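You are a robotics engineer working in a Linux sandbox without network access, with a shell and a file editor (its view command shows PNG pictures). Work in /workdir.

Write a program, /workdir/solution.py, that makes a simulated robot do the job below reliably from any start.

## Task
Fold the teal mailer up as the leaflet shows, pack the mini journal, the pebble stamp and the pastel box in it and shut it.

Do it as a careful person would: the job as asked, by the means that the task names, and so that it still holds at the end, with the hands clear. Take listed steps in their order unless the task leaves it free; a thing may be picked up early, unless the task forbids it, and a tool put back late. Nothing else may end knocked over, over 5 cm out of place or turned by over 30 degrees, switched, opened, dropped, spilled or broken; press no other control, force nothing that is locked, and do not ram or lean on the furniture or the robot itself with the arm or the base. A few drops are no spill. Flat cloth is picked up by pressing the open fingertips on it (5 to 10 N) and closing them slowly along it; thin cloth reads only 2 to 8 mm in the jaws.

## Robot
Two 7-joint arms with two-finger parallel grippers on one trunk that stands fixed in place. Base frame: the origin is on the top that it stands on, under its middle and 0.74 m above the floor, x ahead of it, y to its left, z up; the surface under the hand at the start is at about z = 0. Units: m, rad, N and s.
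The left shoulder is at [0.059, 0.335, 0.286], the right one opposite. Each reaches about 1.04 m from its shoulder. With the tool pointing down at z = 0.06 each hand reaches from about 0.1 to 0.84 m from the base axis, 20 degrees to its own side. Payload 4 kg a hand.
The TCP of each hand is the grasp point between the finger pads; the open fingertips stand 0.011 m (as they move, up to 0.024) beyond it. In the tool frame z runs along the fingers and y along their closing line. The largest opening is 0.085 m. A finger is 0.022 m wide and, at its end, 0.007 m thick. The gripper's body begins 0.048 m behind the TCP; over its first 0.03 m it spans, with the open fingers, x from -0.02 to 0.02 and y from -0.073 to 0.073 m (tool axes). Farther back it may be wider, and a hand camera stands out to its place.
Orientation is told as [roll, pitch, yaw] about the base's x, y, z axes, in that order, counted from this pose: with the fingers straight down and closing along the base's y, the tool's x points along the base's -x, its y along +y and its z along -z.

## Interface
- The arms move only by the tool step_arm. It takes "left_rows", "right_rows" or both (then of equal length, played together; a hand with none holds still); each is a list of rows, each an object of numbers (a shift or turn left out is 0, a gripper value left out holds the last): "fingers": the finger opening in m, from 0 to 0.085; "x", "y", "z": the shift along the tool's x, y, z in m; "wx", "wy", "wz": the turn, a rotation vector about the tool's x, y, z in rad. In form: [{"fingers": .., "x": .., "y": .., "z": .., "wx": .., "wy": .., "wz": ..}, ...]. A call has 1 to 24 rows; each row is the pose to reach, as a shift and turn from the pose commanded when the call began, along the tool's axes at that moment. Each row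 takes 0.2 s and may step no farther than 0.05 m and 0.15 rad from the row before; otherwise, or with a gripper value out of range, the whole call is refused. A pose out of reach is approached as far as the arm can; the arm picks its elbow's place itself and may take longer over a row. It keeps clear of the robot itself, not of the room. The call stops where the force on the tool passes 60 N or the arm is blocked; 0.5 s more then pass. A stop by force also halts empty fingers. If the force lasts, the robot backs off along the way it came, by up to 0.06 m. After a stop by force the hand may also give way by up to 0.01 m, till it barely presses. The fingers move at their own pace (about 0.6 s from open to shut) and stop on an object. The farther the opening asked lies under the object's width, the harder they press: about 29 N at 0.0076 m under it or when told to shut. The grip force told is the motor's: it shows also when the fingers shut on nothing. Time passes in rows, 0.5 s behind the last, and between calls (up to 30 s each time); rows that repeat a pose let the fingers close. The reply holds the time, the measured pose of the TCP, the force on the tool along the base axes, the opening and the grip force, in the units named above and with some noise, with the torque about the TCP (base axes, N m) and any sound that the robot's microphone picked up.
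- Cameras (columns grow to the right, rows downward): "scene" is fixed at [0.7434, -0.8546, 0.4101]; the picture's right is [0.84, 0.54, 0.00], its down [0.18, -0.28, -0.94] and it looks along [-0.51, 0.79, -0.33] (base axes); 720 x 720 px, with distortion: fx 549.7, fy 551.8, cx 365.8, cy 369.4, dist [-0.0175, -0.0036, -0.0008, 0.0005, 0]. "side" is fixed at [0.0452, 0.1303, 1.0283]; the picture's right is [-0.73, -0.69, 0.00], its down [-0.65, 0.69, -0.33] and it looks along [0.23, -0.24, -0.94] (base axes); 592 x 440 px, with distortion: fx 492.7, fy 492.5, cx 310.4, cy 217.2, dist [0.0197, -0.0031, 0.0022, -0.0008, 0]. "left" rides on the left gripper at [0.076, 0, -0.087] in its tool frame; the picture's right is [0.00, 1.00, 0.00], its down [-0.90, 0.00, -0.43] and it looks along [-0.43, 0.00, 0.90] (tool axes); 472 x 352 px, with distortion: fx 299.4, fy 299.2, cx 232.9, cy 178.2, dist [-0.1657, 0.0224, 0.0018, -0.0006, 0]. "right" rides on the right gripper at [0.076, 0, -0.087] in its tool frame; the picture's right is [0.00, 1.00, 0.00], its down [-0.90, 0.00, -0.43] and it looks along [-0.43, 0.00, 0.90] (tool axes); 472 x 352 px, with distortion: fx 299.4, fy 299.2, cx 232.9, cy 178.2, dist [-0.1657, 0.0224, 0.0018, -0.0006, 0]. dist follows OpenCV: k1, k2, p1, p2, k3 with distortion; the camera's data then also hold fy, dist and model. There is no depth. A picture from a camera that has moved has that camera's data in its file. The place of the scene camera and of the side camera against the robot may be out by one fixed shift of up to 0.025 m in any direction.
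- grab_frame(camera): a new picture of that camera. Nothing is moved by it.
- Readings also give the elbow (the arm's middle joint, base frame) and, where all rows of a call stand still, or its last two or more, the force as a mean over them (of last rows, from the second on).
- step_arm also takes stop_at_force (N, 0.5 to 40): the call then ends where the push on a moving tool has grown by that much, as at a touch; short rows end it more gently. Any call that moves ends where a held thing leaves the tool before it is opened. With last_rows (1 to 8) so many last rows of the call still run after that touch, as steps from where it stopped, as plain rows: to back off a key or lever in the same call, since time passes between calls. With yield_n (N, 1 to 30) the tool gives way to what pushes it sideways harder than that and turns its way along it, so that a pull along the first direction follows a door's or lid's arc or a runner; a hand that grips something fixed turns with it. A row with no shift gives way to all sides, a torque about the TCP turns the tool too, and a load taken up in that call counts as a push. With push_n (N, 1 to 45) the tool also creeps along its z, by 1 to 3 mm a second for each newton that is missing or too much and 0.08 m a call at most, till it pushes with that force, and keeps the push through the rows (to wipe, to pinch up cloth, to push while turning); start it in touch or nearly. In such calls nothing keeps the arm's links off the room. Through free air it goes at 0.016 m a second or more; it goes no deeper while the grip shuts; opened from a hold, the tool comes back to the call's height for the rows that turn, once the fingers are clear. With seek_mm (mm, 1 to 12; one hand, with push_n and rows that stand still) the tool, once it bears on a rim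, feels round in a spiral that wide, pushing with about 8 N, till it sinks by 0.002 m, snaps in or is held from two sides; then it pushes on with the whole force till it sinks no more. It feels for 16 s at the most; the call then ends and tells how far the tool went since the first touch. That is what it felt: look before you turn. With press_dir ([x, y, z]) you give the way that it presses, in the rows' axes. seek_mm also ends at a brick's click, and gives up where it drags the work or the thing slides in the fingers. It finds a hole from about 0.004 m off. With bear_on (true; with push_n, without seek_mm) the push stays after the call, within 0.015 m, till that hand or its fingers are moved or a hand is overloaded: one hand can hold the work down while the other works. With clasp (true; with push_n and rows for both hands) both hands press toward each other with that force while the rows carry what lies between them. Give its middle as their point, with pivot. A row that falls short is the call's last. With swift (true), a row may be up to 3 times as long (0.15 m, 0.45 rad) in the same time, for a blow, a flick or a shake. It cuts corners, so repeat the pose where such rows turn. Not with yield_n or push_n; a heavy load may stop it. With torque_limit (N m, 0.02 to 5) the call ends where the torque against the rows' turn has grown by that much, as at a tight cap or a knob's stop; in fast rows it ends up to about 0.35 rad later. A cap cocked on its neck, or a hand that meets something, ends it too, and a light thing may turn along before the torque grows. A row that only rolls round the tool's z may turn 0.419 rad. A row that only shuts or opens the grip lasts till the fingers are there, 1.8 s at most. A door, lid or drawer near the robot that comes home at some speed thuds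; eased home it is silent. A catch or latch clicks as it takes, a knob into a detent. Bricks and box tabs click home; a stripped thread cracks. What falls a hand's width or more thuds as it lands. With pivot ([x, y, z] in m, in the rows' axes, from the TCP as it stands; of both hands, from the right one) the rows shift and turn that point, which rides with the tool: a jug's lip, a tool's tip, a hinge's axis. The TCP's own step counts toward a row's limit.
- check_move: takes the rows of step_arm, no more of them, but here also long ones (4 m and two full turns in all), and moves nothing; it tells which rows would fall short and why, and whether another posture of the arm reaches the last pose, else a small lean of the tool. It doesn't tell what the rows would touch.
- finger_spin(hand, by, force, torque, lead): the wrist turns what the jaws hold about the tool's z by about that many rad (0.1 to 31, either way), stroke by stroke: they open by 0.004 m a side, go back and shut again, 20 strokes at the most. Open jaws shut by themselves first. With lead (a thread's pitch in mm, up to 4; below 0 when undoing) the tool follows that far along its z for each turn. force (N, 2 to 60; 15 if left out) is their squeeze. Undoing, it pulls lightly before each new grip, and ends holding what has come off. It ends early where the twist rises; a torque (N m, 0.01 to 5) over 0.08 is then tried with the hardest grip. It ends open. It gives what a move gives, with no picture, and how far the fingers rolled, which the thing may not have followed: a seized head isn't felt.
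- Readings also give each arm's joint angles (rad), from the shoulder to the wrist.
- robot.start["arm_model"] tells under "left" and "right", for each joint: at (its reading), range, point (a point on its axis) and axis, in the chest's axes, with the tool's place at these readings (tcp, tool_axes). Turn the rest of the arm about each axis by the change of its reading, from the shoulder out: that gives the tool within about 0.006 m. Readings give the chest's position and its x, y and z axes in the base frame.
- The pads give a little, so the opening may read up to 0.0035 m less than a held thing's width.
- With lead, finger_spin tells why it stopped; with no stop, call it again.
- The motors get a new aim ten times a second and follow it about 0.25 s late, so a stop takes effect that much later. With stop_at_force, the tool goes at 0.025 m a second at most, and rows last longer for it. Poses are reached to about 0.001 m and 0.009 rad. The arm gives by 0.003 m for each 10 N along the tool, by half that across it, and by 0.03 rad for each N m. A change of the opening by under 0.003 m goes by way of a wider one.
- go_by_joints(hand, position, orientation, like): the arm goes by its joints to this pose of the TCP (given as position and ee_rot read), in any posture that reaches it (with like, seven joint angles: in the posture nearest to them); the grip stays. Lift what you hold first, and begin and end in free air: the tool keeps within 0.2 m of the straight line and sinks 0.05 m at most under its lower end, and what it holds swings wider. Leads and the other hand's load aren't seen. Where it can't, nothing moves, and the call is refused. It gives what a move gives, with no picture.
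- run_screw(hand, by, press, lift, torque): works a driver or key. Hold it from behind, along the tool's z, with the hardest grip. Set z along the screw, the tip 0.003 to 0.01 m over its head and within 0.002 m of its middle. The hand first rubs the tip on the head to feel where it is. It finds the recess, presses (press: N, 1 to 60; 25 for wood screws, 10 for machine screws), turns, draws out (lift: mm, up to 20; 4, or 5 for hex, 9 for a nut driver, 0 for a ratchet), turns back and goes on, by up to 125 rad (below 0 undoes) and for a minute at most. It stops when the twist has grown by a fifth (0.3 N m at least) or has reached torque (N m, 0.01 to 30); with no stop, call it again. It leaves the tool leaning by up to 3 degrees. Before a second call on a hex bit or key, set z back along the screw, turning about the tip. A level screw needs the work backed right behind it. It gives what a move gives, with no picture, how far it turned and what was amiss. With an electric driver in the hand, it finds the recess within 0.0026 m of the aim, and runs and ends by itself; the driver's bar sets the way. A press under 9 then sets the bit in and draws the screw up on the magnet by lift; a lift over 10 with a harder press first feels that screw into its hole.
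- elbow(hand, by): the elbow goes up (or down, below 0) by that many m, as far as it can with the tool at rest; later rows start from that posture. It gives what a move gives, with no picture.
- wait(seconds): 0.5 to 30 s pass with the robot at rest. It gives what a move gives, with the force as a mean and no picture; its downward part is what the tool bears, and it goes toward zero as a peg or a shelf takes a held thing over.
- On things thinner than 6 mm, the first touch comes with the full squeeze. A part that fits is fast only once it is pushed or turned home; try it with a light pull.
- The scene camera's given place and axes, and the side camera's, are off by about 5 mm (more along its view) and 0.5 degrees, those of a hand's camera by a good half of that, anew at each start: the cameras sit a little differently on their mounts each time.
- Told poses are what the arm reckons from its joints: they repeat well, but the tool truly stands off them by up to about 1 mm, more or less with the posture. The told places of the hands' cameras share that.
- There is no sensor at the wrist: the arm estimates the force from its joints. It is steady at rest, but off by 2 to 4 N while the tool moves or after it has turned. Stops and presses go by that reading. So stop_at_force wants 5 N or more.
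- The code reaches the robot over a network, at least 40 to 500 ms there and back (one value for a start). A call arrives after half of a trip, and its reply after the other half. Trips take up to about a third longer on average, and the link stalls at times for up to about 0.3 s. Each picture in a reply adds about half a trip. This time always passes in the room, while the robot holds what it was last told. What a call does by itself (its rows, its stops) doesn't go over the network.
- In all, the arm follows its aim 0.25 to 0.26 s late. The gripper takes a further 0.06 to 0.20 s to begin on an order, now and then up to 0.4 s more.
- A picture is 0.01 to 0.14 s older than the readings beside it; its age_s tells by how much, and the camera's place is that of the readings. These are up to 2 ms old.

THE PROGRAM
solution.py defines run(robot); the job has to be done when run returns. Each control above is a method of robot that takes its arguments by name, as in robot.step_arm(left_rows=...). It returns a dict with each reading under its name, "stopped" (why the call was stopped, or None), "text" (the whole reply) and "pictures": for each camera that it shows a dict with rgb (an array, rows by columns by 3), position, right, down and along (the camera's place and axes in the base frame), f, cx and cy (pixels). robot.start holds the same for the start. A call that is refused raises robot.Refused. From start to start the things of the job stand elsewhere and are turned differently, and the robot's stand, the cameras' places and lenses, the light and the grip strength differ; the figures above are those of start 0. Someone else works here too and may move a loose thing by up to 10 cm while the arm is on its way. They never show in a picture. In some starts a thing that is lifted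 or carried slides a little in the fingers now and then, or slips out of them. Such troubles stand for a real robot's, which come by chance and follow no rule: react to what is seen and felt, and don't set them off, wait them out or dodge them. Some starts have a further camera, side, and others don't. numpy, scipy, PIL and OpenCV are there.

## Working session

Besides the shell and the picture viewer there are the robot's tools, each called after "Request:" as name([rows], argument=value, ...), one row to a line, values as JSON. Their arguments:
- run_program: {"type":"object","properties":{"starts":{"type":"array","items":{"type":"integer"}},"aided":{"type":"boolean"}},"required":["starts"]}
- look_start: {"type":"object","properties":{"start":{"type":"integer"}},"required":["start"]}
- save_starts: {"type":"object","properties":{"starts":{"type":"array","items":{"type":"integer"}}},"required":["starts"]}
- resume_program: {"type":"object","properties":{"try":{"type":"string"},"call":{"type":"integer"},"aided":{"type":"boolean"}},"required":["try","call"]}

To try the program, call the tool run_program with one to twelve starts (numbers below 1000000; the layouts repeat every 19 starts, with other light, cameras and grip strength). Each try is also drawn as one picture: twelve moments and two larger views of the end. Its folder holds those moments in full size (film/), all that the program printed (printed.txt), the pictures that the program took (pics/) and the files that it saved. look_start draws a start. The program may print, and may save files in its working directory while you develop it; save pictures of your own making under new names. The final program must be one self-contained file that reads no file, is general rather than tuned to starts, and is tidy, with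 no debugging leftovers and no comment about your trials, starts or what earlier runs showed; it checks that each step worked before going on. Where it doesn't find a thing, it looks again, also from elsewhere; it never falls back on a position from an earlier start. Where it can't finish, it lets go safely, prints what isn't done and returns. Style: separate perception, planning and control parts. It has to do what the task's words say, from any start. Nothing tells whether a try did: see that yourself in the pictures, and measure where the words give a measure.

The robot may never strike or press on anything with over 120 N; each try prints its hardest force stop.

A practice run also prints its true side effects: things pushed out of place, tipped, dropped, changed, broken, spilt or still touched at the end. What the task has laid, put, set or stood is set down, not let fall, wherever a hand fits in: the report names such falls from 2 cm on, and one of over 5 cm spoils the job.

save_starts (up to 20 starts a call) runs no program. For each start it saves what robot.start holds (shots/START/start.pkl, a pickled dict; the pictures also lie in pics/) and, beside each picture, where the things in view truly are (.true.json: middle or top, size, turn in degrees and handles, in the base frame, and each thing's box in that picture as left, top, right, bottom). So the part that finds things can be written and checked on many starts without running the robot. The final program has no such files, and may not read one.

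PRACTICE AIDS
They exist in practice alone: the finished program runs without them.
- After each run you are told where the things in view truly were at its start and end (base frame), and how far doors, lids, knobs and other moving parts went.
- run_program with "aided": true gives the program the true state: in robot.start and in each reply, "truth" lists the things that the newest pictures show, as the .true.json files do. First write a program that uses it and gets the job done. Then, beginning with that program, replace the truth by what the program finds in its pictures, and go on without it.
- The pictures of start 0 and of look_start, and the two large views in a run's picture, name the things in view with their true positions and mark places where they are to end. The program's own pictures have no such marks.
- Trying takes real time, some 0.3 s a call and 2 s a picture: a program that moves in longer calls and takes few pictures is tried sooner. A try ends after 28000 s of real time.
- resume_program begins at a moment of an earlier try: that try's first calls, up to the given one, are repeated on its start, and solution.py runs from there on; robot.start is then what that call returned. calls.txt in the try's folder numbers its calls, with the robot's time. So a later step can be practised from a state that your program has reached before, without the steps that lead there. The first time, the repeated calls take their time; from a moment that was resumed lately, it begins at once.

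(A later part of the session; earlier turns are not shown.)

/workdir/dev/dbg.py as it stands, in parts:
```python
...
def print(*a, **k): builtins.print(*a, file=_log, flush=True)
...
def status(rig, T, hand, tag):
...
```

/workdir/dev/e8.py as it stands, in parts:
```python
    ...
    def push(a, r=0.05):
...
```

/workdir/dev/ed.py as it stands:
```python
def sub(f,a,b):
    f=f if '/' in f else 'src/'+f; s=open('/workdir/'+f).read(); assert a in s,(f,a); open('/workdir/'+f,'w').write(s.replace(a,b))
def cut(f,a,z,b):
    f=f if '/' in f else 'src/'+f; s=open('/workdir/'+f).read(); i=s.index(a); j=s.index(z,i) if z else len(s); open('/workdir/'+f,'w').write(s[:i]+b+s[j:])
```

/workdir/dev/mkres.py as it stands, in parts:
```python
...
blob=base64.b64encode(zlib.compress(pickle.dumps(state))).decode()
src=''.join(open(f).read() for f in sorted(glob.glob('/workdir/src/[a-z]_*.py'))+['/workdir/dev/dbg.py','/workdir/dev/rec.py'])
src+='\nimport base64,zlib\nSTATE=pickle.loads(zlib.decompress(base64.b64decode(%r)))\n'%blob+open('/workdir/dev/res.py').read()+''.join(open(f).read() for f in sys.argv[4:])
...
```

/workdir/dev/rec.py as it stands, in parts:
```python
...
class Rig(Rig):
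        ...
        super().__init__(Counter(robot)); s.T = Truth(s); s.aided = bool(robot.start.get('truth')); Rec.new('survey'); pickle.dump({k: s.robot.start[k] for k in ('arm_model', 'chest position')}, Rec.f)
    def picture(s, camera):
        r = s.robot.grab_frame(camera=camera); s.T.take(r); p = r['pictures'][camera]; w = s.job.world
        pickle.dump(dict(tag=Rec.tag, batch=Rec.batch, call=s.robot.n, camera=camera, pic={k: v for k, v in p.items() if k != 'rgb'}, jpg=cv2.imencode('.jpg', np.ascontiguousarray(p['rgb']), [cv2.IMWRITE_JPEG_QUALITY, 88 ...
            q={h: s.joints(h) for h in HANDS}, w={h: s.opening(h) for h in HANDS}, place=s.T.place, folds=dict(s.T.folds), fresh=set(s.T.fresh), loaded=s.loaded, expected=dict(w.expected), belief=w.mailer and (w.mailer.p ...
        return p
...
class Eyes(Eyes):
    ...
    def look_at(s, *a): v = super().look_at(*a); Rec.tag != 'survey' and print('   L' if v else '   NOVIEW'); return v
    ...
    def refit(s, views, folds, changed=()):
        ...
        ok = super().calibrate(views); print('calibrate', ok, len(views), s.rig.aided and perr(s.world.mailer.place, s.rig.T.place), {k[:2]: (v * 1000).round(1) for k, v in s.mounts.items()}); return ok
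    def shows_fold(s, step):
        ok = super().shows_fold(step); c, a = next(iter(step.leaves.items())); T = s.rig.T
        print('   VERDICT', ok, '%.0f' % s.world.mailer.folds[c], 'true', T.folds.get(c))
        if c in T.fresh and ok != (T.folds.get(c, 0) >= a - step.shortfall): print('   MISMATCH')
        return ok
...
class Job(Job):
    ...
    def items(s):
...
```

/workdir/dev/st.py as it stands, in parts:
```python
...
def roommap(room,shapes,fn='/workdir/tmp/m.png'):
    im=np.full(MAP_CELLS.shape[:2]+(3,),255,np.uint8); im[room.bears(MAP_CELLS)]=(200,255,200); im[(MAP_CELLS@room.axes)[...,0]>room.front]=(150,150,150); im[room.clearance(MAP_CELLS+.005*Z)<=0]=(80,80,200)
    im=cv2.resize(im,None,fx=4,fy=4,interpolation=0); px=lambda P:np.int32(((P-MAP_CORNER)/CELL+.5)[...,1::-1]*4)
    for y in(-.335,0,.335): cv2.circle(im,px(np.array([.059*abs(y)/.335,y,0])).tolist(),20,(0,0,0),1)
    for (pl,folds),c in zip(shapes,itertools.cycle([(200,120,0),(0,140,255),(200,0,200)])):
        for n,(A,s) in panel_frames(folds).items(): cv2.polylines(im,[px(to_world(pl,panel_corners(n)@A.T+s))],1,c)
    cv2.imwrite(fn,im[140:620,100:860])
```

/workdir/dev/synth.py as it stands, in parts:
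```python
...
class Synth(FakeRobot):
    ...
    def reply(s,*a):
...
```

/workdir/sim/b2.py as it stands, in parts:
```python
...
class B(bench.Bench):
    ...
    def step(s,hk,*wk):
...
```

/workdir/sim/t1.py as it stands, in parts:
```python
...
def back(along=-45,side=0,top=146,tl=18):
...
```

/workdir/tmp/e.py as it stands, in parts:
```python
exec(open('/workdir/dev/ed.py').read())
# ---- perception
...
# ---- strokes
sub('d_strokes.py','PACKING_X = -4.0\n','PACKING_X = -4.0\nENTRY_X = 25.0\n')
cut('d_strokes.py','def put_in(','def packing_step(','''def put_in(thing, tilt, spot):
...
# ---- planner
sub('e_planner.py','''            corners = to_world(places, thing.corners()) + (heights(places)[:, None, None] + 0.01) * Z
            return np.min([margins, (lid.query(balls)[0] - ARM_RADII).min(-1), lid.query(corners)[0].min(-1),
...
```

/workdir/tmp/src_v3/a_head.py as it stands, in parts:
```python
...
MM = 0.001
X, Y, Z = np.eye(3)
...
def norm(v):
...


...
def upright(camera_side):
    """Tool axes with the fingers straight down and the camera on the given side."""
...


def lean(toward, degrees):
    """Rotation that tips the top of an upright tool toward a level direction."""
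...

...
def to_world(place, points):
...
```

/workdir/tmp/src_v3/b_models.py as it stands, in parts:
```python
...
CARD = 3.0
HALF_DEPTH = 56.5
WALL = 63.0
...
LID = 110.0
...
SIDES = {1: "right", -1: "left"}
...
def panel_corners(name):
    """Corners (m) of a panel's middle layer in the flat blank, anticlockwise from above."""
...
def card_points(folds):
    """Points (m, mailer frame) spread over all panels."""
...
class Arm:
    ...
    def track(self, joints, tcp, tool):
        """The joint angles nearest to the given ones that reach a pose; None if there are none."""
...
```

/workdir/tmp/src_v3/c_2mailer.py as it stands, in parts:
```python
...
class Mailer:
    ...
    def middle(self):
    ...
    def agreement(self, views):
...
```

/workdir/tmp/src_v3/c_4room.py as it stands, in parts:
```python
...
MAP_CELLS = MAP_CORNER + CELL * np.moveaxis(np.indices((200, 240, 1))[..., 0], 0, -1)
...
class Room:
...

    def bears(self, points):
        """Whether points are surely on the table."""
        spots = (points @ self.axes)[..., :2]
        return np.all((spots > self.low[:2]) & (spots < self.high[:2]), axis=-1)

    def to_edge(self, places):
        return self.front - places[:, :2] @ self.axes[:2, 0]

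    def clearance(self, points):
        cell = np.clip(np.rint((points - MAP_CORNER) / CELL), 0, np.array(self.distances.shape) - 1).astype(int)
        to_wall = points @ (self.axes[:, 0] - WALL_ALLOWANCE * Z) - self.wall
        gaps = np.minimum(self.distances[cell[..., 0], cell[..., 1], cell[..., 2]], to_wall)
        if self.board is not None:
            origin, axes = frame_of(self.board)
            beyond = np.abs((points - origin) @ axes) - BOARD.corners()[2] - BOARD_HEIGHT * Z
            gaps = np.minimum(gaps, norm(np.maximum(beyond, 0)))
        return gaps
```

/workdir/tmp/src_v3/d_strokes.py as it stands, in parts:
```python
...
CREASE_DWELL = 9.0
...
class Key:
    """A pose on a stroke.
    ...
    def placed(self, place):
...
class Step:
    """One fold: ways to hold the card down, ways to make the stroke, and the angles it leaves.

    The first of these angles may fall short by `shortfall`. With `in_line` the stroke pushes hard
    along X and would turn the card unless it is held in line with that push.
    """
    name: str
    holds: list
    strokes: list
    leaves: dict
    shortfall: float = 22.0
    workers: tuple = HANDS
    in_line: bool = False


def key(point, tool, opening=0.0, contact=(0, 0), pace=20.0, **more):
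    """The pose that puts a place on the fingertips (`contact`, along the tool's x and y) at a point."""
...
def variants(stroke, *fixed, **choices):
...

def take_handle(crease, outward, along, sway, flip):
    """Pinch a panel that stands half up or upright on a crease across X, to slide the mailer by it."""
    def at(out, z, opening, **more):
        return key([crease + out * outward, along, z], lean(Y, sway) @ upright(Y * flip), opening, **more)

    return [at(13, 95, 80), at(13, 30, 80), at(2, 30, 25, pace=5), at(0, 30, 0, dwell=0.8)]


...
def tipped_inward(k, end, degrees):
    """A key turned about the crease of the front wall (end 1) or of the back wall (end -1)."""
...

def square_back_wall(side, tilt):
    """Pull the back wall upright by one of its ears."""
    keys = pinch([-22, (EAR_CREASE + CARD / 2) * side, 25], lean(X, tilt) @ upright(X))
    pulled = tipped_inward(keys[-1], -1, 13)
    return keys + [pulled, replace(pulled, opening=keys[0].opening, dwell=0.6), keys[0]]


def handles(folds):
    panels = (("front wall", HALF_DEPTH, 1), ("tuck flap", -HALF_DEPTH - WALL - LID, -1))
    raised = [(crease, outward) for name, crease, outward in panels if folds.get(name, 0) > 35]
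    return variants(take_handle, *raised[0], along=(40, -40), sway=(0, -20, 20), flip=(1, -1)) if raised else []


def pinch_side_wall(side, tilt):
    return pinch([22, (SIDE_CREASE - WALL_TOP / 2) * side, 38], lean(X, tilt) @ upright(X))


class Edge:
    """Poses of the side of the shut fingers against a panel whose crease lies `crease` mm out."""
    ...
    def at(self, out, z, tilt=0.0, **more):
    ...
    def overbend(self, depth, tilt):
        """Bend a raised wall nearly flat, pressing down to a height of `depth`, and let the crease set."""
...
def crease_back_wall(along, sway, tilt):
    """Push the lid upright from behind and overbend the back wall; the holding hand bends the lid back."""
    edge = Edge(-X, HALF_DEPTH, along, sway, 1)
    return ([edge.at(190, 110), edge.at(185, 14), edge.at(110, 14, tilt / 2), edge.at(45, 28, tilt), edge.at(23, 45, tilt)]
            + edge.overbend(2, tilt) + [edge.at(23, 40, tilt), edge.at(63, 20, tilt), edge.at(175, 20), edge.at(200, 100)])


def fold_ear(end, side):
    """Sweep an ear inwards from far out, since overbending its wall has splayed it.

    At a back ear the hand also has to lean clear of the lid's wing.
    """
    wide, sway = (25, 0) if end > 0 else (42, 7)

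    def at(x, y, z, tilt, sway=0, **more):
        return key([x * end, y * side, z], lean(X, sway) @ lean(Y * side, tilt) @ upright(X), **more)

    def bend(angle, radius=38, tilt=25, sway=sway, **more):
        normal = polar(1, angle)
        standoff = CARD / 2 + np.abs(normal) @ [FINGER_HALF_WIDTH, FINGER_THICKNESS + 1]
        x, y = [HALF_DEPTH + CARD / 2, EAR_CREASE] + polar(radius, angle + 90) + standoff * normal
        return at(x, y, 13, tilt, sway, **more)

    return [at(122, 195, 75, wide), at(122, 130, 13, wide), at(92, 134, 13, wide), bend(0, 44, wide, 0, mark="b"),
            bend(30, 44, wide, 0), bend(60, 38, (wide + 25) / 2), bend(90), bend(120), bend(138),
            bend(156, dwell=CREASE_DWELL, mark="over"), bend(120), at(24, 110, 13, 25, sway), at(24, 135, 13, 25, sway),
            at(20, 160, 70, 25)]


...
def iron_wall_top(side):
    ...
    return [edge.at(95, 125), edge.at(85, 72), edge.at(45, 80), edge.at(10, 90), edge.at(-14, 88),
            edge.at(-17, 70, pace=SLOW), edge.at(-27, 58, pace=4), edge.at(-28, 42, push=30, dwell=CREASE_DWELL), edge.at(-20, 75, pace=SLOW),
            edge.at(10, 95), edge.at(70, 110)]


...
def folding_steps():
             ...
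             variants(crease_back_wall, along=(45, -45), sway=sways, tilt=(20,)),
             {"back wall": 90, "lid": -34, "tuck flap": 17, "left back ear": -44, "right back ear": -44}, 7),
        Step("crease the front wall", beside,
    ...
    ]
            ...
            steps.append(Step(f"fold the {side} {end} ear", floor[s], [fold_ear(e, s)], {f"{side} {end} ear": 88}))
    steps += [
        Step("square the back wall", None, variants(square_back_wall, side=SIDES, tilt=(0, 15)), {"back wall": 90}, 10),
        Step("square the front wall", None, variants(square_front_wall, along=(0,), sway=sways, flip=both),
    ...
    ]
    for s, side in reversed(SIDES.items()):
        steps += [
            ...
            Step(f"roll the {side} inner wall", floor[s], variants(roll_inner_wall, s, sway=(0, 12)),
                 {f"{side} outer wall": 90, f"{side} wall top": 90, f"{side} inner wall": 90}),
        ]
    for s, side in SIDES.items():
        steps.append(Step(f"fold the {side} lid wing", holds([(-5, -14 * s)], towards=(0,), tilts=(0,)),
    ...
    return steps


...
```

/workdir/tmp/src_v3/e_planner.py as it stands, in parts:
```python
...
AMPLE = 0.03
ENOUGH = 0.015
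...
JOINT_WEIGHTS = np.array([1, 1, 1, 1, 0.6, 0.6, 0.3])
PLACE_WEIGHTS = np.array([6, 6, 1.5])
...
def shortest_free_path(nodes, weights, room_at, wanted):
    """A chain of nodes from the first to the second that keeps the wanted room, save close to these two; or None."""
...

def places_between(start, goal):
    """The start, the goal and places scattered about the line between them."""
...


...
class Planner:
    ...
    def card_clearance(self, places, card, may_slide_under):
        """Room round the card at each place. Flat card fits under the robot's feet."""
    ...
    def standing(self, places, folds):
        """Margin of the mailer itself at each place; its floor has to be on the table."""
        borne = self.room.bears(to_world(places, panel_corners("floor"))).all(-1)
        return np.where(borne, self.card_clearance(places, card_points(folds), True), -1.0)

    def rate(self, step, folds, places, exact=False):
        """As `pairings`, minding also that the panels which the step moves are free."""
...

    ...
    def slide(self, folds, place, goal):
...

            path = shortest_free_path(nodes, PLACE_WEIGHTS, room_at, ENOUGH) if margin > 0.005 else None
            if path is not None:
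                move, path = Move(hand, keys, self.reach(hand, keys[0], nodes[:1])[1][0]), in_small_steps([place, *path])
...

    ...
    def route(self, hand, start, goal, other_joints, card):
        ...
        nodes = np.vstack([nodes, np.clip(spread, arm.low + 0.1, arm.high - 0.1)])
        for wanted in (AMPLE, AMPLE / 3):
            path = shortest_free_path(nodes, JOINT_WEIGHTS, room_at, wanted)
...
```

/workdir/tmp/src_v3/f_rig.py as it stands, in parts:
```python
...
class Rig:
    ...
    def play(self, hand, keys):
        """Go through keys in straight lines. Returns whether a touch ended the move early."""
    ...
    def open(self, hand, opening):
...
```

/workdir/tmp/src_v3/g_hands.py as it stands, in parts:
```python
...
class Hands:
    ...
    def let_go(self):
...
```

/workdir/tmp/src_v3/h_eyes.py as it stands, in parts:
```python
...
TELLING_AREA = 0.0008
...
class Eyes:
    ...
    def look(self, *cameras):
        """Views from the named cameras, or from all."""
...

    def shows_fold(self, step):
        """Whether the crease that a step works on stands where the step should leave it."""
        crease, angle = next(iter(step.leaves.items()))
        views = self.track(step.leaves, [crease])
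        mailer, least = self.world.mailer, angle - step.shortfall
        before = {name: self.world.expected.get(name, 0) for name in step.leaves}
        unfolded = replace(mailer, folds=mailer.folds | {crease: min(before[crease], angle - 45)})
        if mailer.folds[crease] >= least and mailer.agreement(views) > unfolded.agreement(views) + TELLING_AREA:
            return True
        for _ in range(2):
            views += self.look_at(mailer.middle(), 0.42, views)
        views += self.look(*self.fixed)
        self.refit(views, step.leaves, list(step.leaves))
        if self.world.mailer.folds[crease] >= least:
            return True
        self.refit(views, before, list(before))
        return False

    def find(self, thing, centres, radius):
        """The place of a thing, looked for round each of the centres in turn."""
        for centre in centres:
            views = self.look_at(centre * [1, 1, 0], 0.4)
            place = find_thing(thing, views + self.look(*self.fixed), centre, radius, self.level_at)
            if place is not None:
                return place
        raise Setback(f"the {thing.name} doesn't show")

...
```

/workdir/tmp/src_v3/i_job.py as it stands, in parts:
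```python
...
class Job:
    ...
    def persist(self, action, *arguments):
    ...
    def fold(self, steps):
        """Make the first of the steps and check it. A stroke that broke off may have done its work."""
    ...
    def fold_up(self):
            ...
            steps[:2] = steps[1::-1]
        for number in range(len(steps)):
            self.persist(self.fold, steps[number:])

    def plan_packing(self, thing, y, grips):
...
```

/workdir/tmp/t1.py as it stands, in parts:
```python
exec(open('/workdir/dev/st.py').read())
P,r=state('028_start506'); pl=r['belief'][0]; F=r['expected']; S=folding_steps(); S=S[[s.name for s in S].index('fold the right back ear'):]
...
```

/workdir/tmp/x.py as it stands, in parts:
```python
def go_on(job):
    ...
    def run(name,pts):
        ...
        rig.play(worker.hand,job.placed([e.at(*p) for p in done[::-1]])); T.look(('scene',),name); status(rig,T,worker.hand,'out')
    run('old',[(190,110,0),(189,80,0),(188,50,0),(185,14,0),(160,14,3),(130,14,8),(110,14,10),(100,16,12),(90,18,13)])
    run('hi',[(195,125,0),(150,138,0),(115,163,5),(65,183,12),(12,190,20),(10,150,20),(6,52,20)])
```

Request:
resume_program(try="028_start310", call=162, aided=true)

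```text
start 310: the program ran to its end; ended at 414 s after 54 calls; force stops 0; side effects: swap box is still touched; picture: runs/031_start310/film.png
truly, at the start (base frame, m): teal mailer middle [0.212, -0.277, 0.002], turned -27.0 degrees; mini journal middle [0.529, -0.32, 0.015], turned -8.0 degrees; teal mailer inside top [0.214, -0.273, 0.003], turned -27.0 degrees; pebble stamp middle [0.508, -0.424, 0.016], turned -17.0 degrees; pastel box middle [0.484, -0.519, 0.015], turned -9.0 degrees; leaflet middle [0.461, 0.083, 0.133], turned -46.0 degrees; teal mailer tuck flap middle [0.33, -0.048, 0.002], turned to -0.0 degrees (shut 90.0, open 0.0); teal mailer lid middle [0.292, -0.122, 0.002], turned to -0.0 degrees (shut 90.0, open 0.0); teal mailer right lid wing middle [0.391, -0.172, 0.002], turned to 0.0 degrees (shut 90.0, open 0.0); teal mailer left lid wing middle [0.195, -0.071, 0.002], turned to 0.0 degrees (shut 90.0, open 0.0); teal mailer back wall middle [0.253, -0.199, 0.002], turned to -0.0 degrees (shut 90.0, open 0.0); teal mailer right back ear middle [0.359, -0.255, 0.002], turned to 0.0 degrees (shut 90.0, open 0.0); teal mailer left back ear middle [0.146, -0.145, 0.002], turned to 0.0 degrees (shut 90.0, open 0.0); teal mailer right outer wall middle [0.328, -0.337, 0.002], turned to -0.0 degrees (shut 90.0, open 0.0); narrow walnut board middle [0.509, -0.414, 0.003], turned -12.0 degrees; teal mailer right wall top middle [0.359, -0.353, 0.002], turned to 0.0 degrees (shut 90.0, open 0.0)
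truly, at the end (base frame, m): teal mailer middle [0.271, -0.207, 0.002], turned 12.0 degrees; mini journal middle [0.529, -0.32, 0.015], turned -8.0 degrees; teal mailer inside top [0.27, -0.203, 0.003], turned 12.0 degrees; pebble stamp middle [0.508, -0.424, 0.016], turned -17.0 degrees; pastel box middle [0.484, -0.519, 0.015], turned -9.0 degrees; teal mailer front wall middle [0.286, -0.28, 0.027], turned to 54.0 degrees (shut 90.0, open 0.0); teal mailer right outer wall middle [0.399, -0.181, 0.002], turned to 0.7 degrees (shut 90.0, open 0.0); teal mailer right front ear middle [0.404, -0.256, 0.026], turned to 0.1 degrees (shut 90.0, open 0.0); teal mailer tuck flap middle [0.235, -0.028, 0.156], turned to 16.7 degrees (shut 90.0, open 0.0); teal mailer back wall middle [0.256, -0.131, 0.025], turned to 47.8 degrees (shut 90.0, open 0.0); teal mailer right wall top middle [0.433, -0.174, 0.002], turned to -0.0 degrees (shut 90.0, open 0.0); teal mailer right back ear middle [0.373, -0.108, 0.024], turned to 0.1 degrees (shut 90.0, open 0.0); teal mailer right inner wall middle [0.466, -0.167, 0.003], turned to 0.0 degrees (shut 90.0, open 0.0); teal mailer lid middle [0.244, -0.075, 0.089], turned to 0.9 degrees (shut 90.0, open 0.0); teal mailer left lid wing middle [0.136, -0.097, 0.09], turned to 0.9 degrees (shut 90.0, open 0.0); teal mailer right lid wing middle [0.352, -0.052, 0.09], turned to 0.2 degrees (shut 90.0, open 0.0)
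truly, parts that move: teal mailer tuck flap turns from 90 (shut) to 0 (open) degrees: -0 at the start, -0 to 17.3 on the way, 16.7 at the end; teal mailer lid turns from 90 (shut) to 0 (open) degrees: -0 at the start, -0 to 4.9 on the way, 0.9 at the end; teal mailer right lid wing turns from 90 (shut) to 0 (open) degrees: 0 at the start, 0 to 0.2 on the way, 0.2 at the end; teal mailer left lid wing turns from 90 (shut) to 0 (open) degrees: 0 at the start, 0 to 1 on the way, 0.9 at the end; teal mailer back wall turns from 90 (shut) to 0 (open) degrees: -0 at the start, -0 to 85.6 on the way, 47.8 at the end; teal mailer right back ear turns from 90 (shut) to 0 (open) degrees: 0 at the start, 0 to 0.1 on the way, 0.1 at the end; teal mailer left back ear turns from 90 (shut) to 0 (open) degrees: 0 at the start, 0 to 0.3 on the way, 0.3 at the end; teal mailer right outer wall turns from 90 (shut) to 0 (open) degrees: -0 at the start, -0 to 0.7 on the way, 0.7 at the end
```

```bash
cd /workdir; cat runs/031_start310/log.txt | tr '\n' '~' | sed 's/~ *hold/ h/g; s/n[0-9]* t[0-9]* give \[[^]]*\]//g; s/w0//g' | tr '~' '\n' | sed 's/  */ /g'
```

```text
 margin 20 left
 fit 0.02 [-1.8 -0.9 0.1] d0.5 | tuck=17 front=54 back=45 BOX 271 -207 -78.4
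 H36/11
 fit 0.03 [-3.2 -0.7 0.3] d0.6 | 
45 -15 left
old
 190,110 F [-3 1 2] h 36.0
 189,80 F [-4 0 3] h 36.0
 188,50 F [-3 -1 3] h 36.0
 185,14 F [-2 1 4] h 36.0
 160,14 F [-5 -1 2] back=48 h 37.0
 130,14 F [-5 0 2] back=53 h 36.0
 110,14 F [-6 0 2] back=57 h 36.0
 100,16 F [-5 1 1] back=59 h 37.0
 90,18 F [-5 2 1] back=62 h 37.0
 out F [-3 -1 0] back=48
hi
 195,125 F [-2 0 0] h 38.0
 150,138 F [-4 0 1] h 37.0
 115,163 F [-5 0 2] back=53 h 38.0
 65,183 F [-4 1 3] lid=2 back=66 h 37.0
 12,190 F [-5 0 3] lid=4 back=81 h 37.0
 10,150 F [-5 0 3] h 37.0
 6,52 F [-5 -1 3] back=86 h 37.0
 out F [-3 0 2] lid=1 back=48
## end call 53 t414 real 184
 min 163 229 z6 yaw-20 tilt0; pas 349 145 z6 yaw-21 tilt0; peb 261 187 z6 yaw-29 tilt0
```

```bash
cd /workdir; sed -i "s#'src/'+f;#'src/'+f.removesuffix('.py')+'.py';#" dev/ed.py; python3 - <<'E'
exec(open('dev/ed.py').read())
cut('d_strokes','''    """Push the lid upright from behind''','\n\ndef fold_ear','''    """Push the lid upright from behind and overbend the back wall; the holding hand bends the lid back.

    The fingertips follow the arc of the tuck flap, whose edge would catch on the hand if it slid along it.
    """
    edge = Edge(-X, HALF_DEPTH, along, sway, 1)
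    arc = [(190, 112, 0), (150, 138, 0), (115, 163, 5), (65, 183, 12), (12, 190, tilt), (10, 150, tilt)]
    retreat = [(23, 40, tilt), (63, 20, tilt), (155, 20, 0), (165, 100, 0)]
    return [edge.at(*pose) for pose in arc] + edge.overbend(2, tilt) + [edge.at(*pose) for pose in retreat]
''')
s=open('tmp/x.py').read(); i=s.index("    run('old'")
s=s[:i]+"""    K=job.placed([e.at(190, 110), e.at(185, 14), e.at(110, 14, 10), e.at(45, 28, 20), e.at(23, 45, 20)])
    try: rig.play(worker.hand,K)
    except Setback as s: print(s)
    T.look(('scene','side'),'jam'); status(rig,T,worker.hand,'old'); rig.play(worker.hand,K[1::-1]); job.hands.let_go(); job.eyes.track({}, ['back wall'])
    job.fold([step])
"""
open('tmp/x.py','w').write(s)
E
python3 dev/mkres.py 028_start310 162 1 tmp/x.py
```

```text
resume at ('crease the back wall', '162') done 3
```

Request:
resume_program(try="028_start310", call=162, aided=true)

```text
start 310: the program ran to its end; ended at 439 s after 55 calls; force stops 1, the hardest at 60 N; side effects: none; picture: runs/032_start310/film.png
truly, at the start (base frame, m): teal mailer middle [0.212, -0.277, 0.002], turned -27.0 degrees; mini journal middle [0.529, -0.32, 0.015], turned -8.0 degrees; teal mailer inside top [0.214, -0.273, 0.003], turned -27.0 degrees; pebble stamp middle [0.508, -0.424, 0.016], turned -17.0 degrees; pastel box middle [0.484, -0.519, 0.015], turned -9.0 degrees; leaflet middle [0.461, 0.083, 0.133], turned -46.0 degrees; teal mailer tuck flap middle [0.33, -0.048, 0.002], turned to -0.0 degrees (shut 90.0, open 0.0); teal mailer lid middle [0.292, -0.122, 0.002], turned to -0.0 degrees (shut 90.0, open 0.0); teal mailer right lid wing middle [0.391, -0.172, 0.002], turned to 0.0 degrees (shut 90.0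, open 0.0); teal mailer left lid wing middle [0.195, -0.071, 0.002], turned to 0.0 degrees (shut 90.0, open 0.0); teal mailer back wall middle [0.253, -0.199, 0.002], turned to -0.0 degrees (shut 90.0, open 0.0); teal mailer right back ear middle [0.359, -0.255, 0.002], turned to 0.0 degrees (shut 90.0, open 0.0); teal mailer left back ear middle [0.146, -0.145, 0.002], turned to 0.0 degrees (shut 90.0, open 0.0); teal mailer right outer wall middle [0.328, -0.337, 0.002], turned to -0.0 degrees (shut 90.0, open 0.0); narrow walnut board middle [0.509, -0.414, 0.003], turned -12.0 degrees; teal mailer right wall top middle [0.359, -0.353, 0.002], turned to 0.0 degrees (shut 90.0, open 0.0)
truly, at the end (base frame, m): teal mailer middle [0.275, -0.222, 0.002], turned 13.0 degrees; mini journal middle [0.529, -0.32, 0.015], turned -8.0 degrees; teal mailer inside top [0.274, -0.218, 0.003], turned 13.0 degrees; pebble stamp middle [0.508, -0.424, 0.016], turned -17.0 degrees; pastel box middle [0.484, -0.519, 0.015], turned -9.0 degrees; teal mailer front wall middle [0.291, -0.295, 0.027], turned to 53.3 degrees (shut 90.0, open 0.0); teal mailer right front ear middle [0.408, -0.268, 0.026], turned to 0.1 degrees (shut 90.0, open 0.0); teal mailer tuck flap middle [0.248, -0.103, 0.184], turned to 16.5 degrees (shut 90.0, open 0.0); teal mailer right outer wall middle [0.402, -0.193, 0.002], turned to 0.1 degrees (shut 90.0, open 0.0); teal mailer back wall middle [0.262, -0.168, 0.033], turned to 91.2 degrees (shut 90.0, open 0.0); teal mailer lid middle [0.256, -0.139, 0.111], turned to -33.9 degrees (shut 90.0, open 0.0); teal mailer right lid wing middle [0.364, -0.115, 0.111], turned to 0.1 degrees (shut 90.0, open 0.0); teal mailer right back ear middle [0.37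, -0.126, 0.032], turned to -41.8 degrees (shut 90.0, open 0.0); teal mailer right wall top middle [0.436, -0.186, 0.002], turned to -0.1 degrees (shut 90.0, open 0.0); teal mailer right inner wall middle [0.469, -0.178, 0.002], turned to -0.1 degrees (shut 90.0, open 0.0); teal mailer left front ear middle [0.174, -0.321, 0.026], turned to 0.0 degrees (shut 90.0, open 0.0)
truly, parts that move: teal mailer tuck flap turns from 90 (shut) to 0 (open) degrees: -0 at the start, -0 to 44.5 on the way, 16.5 at the end; teal mailer lid turns from 90 (shut) to 0 (open) degrees: -0 at the start, -69.6 to 0.7 on the way, -33.9 at the end; teal mailer right lid wing turns from 90 (shut) to 0 (open) degrees: 0 at the start, 0 to 0.2 on the way, 0.1 at the end; teal mailer left lid wing turns from 90 (shut) to 0 (open) degrees: 0 at the start, 0 to 1 on the way, 0.9 at the end; teal mailer back wall turns from 90 (shut) to 0 (open) degrees: -0 at the start, -0 to 159.7 on the way, 91.2 at the end; teal mailer right back ear turns from 90 (shut) to 0 (open) degrees: 0 at the start, -74 to 0.1 on the way, -41.8 at the end; teal mailer left back ear turns from 90 (shut) to 0 (open) degrees: 0 at the start, -74 to 0 on the way, -74 at the end; teal mailer right outer wall turns from 90 (shut) to 0 (open) degrees: -0 at the start, -0 to 0.7 on the way, 0.1 at the end
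```

```bash
cd /workdir; cat runs/032_start310/log.txt | sed 's/  */ /g'
```

```text
 margin 20 left
 fit 0.03 [-1.9 -0.8 0.1] d0.5 | tuck=17 front=54 back=45 BOX 271 -207 -78.4
 H34/11
 fit 0.03 [-3.1 -0.7 0.3] d0.6 | 
45 -15 left
 . give [0 0 0] w0 stopped in row 11 (right hand): the force on the tool passed its limit at 60 N (the readings are from after the stop); the commanded pose is now the measured one
stopped in row 11 (right hand): the force on the tool passed its limit at 60 N (the readings are from after the stop); the commanded pose is now the measured one
 old n19 t389 give [0 0 0] F [-7 -1 6] w0 tuck=44 back=28 BOX 279 -229 -75.3
 fit 0.02 [-1.5 -1. -0.1] d0.5 | tuck=16 back=35 BOX 275 -222 -77.1
## crease the back wall call 25 t394 real 86
 margin 23 left
 fit 0.02 [-1.3 -0.8 -0. ] d0.5 | 
 H35/12
 fit 0.03 [-2.2 -0.7 0.1] d0.5 | 
 P29/16 -0
 fit 0.03 [-1.1 -1. 0.1] d0.5 | lid=-34 rbe=-42 back=91
 VERDICT True 90 true 91.2
## end call 54 t437 real 175
 min 152 226 z6 yaw-21 tilt0; pas 336 138 z6 yaw-22 tilt0; peb 249 182 z6 yaw-30 tilt0
```

```bash
cd /workdir; grep -n -A5 "def square_front" tmp/src_v2/d_strokes.py; grep -n -B1 -A2 "square the front" tmp/src_v2/d_strokes.py; python3 - <<'E'
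exec(open('dev/ed.py').read())
cut('c_4room','    def bears','    def to_edge','''    def support(self, points):
        """How far points lie within the part of the table that is sure to bear them."""
        spots = points @ self.axes
        return np.minimum(spots - self.low, self.high - spots)[..., :2].min(-1)

''')
sub('c_4room','norm(np.maximum(beyond, 0)))','norm(np.maximum(beyond, 0)) + np.minimum(beyond.max(-1), 0))')
cut('e_planner','        borne = self.room.bears','    def rate','''        borne = self.room.support(to_world(places, panel_corners("floor"))).min(-1)
        return np.minimum(self.card_clearance(places, card_points(folds), True), borne + ENOUGH)

''')
cut('d_strokes','def take_handle','def square_back_wall','''def take_handle(crease, outward, splay, along, sway, flip):
    """Pinch a raised panel on a crease across X. The jaws draw it upright from `splay` mm farther out."""
    def at(out, z, opening, **more):
        return key([crease + out * outward, along, z], lean(Y, sway) @ upright(Y * flip), opening, **more)

    return [at(13, 95, 80), at(13, 30, 80), at(2 + splay, 30, 25, pace=5), at(0, 30, 0, pace=4, dwell=0.8)]


def drop_handle(keys):
    return [replace(keys[-2], dwell=0.6), keys[1], keys[0]]


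def square_front_wall(sway, flip):
    """Pinch the front wall upright, since folding its ears has pushed it outward."""
    keys = take_handle(HALF_DEPTH, 1, 0, 0, sway, flip)
    return keys + [replace(keys[-1], dwell=3)] + drop_handle(keys)


''')
sub('d_strokes','''    pulled = tipped_inward(keys[-1], -1, 13)
''','''    pivot, turn = np.array([-HALF_DEPTH, 0, CARD / 2]) * MM, lean(X, 13)
    pulled = Key(pivot + turn @ (keys[-1].tcp - pivot), turn @ keys[-1].tool, pace=3 * MM, dwell=3)
''')
cut('d_strokes','def handles','def pinch_side_wall','''def handles(folds):
    """Ways to take hold of the mailer in order to slide it."""
    for name, crease, outward in (("front wall", HALF_DEPTH, 1), ("tuck flap", -HALF_DEPTH - WALL - LID, -1)):
        if folds.get(name, 0) > 35:
            splay = 20 if folds[name] < 70 else 0
            return variants(take_handle, crease, outward, splay, along=(40, -40), sway=(0, -20, 20), flip=(1, -1))
    return []


''')
cut('d_strokes','''    steps += [
        Step("square the back''','    for s, side in reversed','''    steps.append(Step("square the back wall", None, variants(square_back_wall, side=SIDES, tilt=(0, 15)),
                      {"back wall": 88}, 8))
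''')
sub('d_strokes','''f"{side} inner wall": 90}),
        ]
''','''f"{side} inner wall": 90},
                 mishap={f"{side} outer wall": 50, f"{side} wall top": 48, f"{side} inner wall": 65}, sound="click"),
        ]
    steps.append(Step("square the front wall", None, variants(square_front_wall, sway=sways, flip=both),
                      {"front wall": 90}, 10))
''')
sub('d_strokes','''"right back ear": -44}, 7),''','''"right back ear": -44}, 7,
             mishap={"back wall": 24, "lid": 74, "tuck flap": -15, "left back ear": 0, "right back ear": 0}),''')
sub('d_strokes','''    The first of these angles may fall short by `shortfall`. With `in_line` the stroke pushes hard
    along X and would turn the card unless it is held in line with that push.
''','''    The first of these angles may fall short by `shortfall`; `mishap` gives the angles of a fold gone wrong,
    and `sound` is heard when it succeeds. With `in_line` the stroke pushes hard along X and would turn
    the card unless it is held in line with that push.
''')
sub('d_strokes','''    in_line: bool = False
''','''    in_line: bool = False
    mishap: dict = None
    sound: str = ""
''')
sub('d_strokes','push=30, dwell=CREASE_DWELL','push=34, dwell=CREASE_DWELL')
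cut('h_eyes','    def shows_fold','    def find(','''    def shows_fold(self, step):
        """Whether the crease that a step works on stands where the step should leave it."""
        crease, angle = next(iter(step.leaves.items()))
        before = {name: self.world.expected.get(name, 0) for name in step.leaves}
        undone = step.mishap or {crease: min(before[crease], angle - 45)}

        def looks_done(lead):
            mailer = self.world.mailer
            rival = replace(mailer, folds=mailer.folds | undone)
            return (mailer.folds[crease] >= angle - step.shortfall
                    and mailer.agreement(views) > rival.agreement(views) + lead)

        views = self.track(step.leaves, [crease])
        if looks_done(TELLING_AREA):
            return True
        for _ in range(2):
            views += self.look_at(self.world.mailer.middle(), 0.42, views)
        views += self.look(*self.fixed)
        self.refit(views, step.leaves, list(step.leaves))
        if looks_done(-TELLING_AREA):
            return True
        if not self.refit(views, before):
            self.refit(views, before, list(before))
        return False

''')
sub('i_job','''        for number in range(len(steps)):
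            self.persist(self.fold, steps[number:])
''','''        for number, step in enumerate(steps):
            self.rig.heard = ""
            for _ in range(3):
                self.persist(self.fold, steps[number:])
                if step.sound in self.rig.heard:
                    break
''')
sub('e_planner','''            path = shortest_free_path(nodes, PLACE_WEIGHTS, room_at, ENOUGH) if margin > 0.005 else None
''','''            path = roomiest_path(nodes, PLACE_WEIGHTS, room_at) if margin > 0.005 else None
''')
sub('e_planner','''def places_between''','''def roomiest_path(nodes, weights, room_at):
    """A free path with ample room if there is one, else with just enough; or None."""
    for wanted in (AMPLE, ENOUGH, ENOUGH / 2):
        path = shortest_free_path(nodes, weights, room_at, wanted)
        if path is not None:
            return path
    return None


def places_between''')
cut('e_planner','        for wanted in (AMPLE, AMPLE / 3):','\n\n\n','''        path = roomiest_path(nodes, JOINT_WEIGHTS, room_at)
        return None if path is None else leaving[1:out + 1] + list(path) + arriving[:down][::-1]''')
s=open('dev/rec.py').read().replace('s.heard','s.said').replace("    def picture(s, camera):","""    said = ''
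    def note(s, reply):
        for l in reply['text'].split('\\n'):
            if 'heard' in l: print('   ', l[:60])
            else: s.said += l + '\\n'
        return super().note(reply)
    def picture(s, camera):"""); open('dev/rec.py','w').write(s)
sub('dev/st.py','room.bears(MAP_CELLS)','room.support(MAP_CELLS)>0')
E
grep -n "bears" src/* dev/*.py | cut -c1-80; tail -5 src/e_planner.py; export OMP_NUM_THREADS=1 OPENBLAS_NUM_THREADS=1; (QUICK=1 python3 dev/mass.py 2 1 > tmp/a.txt &  QUICK=1 python3 dev/mass.py 3 7 > tmp/b.txt; wait); cat tmp/a.txt tmp/b.txt | sed 's/<Attempt [2-5][^>]*>/!/g' | cut -c1-420
```

```text
88:def square_front_wall(along, sway, flip):
89-    """Pinch the front wall upright, since folding its ears has pushed it outward."""
90-    keys = take_handle(HALF_DEPTH, 1, along, sway, flip)
91-    return keys + [replace(keys[-1], dwell=3)] + drop_handle(keys)
92-
93-
323-        ]
324:    steps.append(Step("square the front wall", None,
325-                      variants(square_front_wall, along=(0,), sway=sways, flip=both), {"front wall": 90}))
326-    for s, side in SIDES.items():
dev/off.py:29:    def bears(s,p): q=(p-s.o)@s.R; return (q[...,0]<.15)&(q[...,0]
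dev/off.py:58:    im[R.heights>0]=im[R.heights>0]*.5+[120,0,0]; b=R.bears(MAP_CE
        nodes = np.vstack([nodes, np.clip(spread, arm.low + 0.1, arm.high - 0.1)])
        path = roomiest_path(nodes, JOINT_WEIGHTS, room_at)
        return None if path is None else leaving[1:out + 1] + list(path) + arriving[:down][::-1]


1 survey 0s [0. 0. 0.](24 L31).(10 L4).[0.09 37].[0.00 0]<Attempt 1 failed: no room to crease the back wall>[0.15 6]..[0.38 -53]..[0.28 41].[0.12 11]...........[0.08 43]...PPP[0.04 7].<The mailer is folded, packed and shut.> sim 1380s cpu 115s {}
1 survey 0s [0. 0. 0.](24 L31).(10 L4).[0.19 50].[0.00 0]..[0.00 0]<Attempt 1 failed: no room to fold the right front ear>[0.00 0]![0.00 0]![0.00 0]![0.00 0]!<Stopped (too many failed attempts). Not done: fold it up, pack it, shut it.> sim 275s cpu 259s {}
7 survey 0s [0. 0. 0.](26 L16).(29 L5).[0.07 11]..[0.09 88]......[0.19 19].........[0.06 -8]...PPP[0.03 0].<The mailer is folded, packed and shut.> sim 1202s cpu 45s {}
7 survey 0s [0. 0. 0.](26 L16).(29 L5).[0.05 -19]....[0.04 104]....[0.27 68]............PPP.<The mailer is folded, packed and shut.> sim 1245s cpu 50s {}
7 survey 0s [0. 0. 0.](26 L16).(29 L5).[0.06 -18]....[0.08 -22]....[0.00 0]<Attempt 1 failed: no free way for the hands>[0.00 0]![0.00 0]![0.00 0]![0.00 0]!<Stopped (too many failed attempts). Not done: fold it up, pack it, shut it.> sim 438s cpu 44s {}
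```

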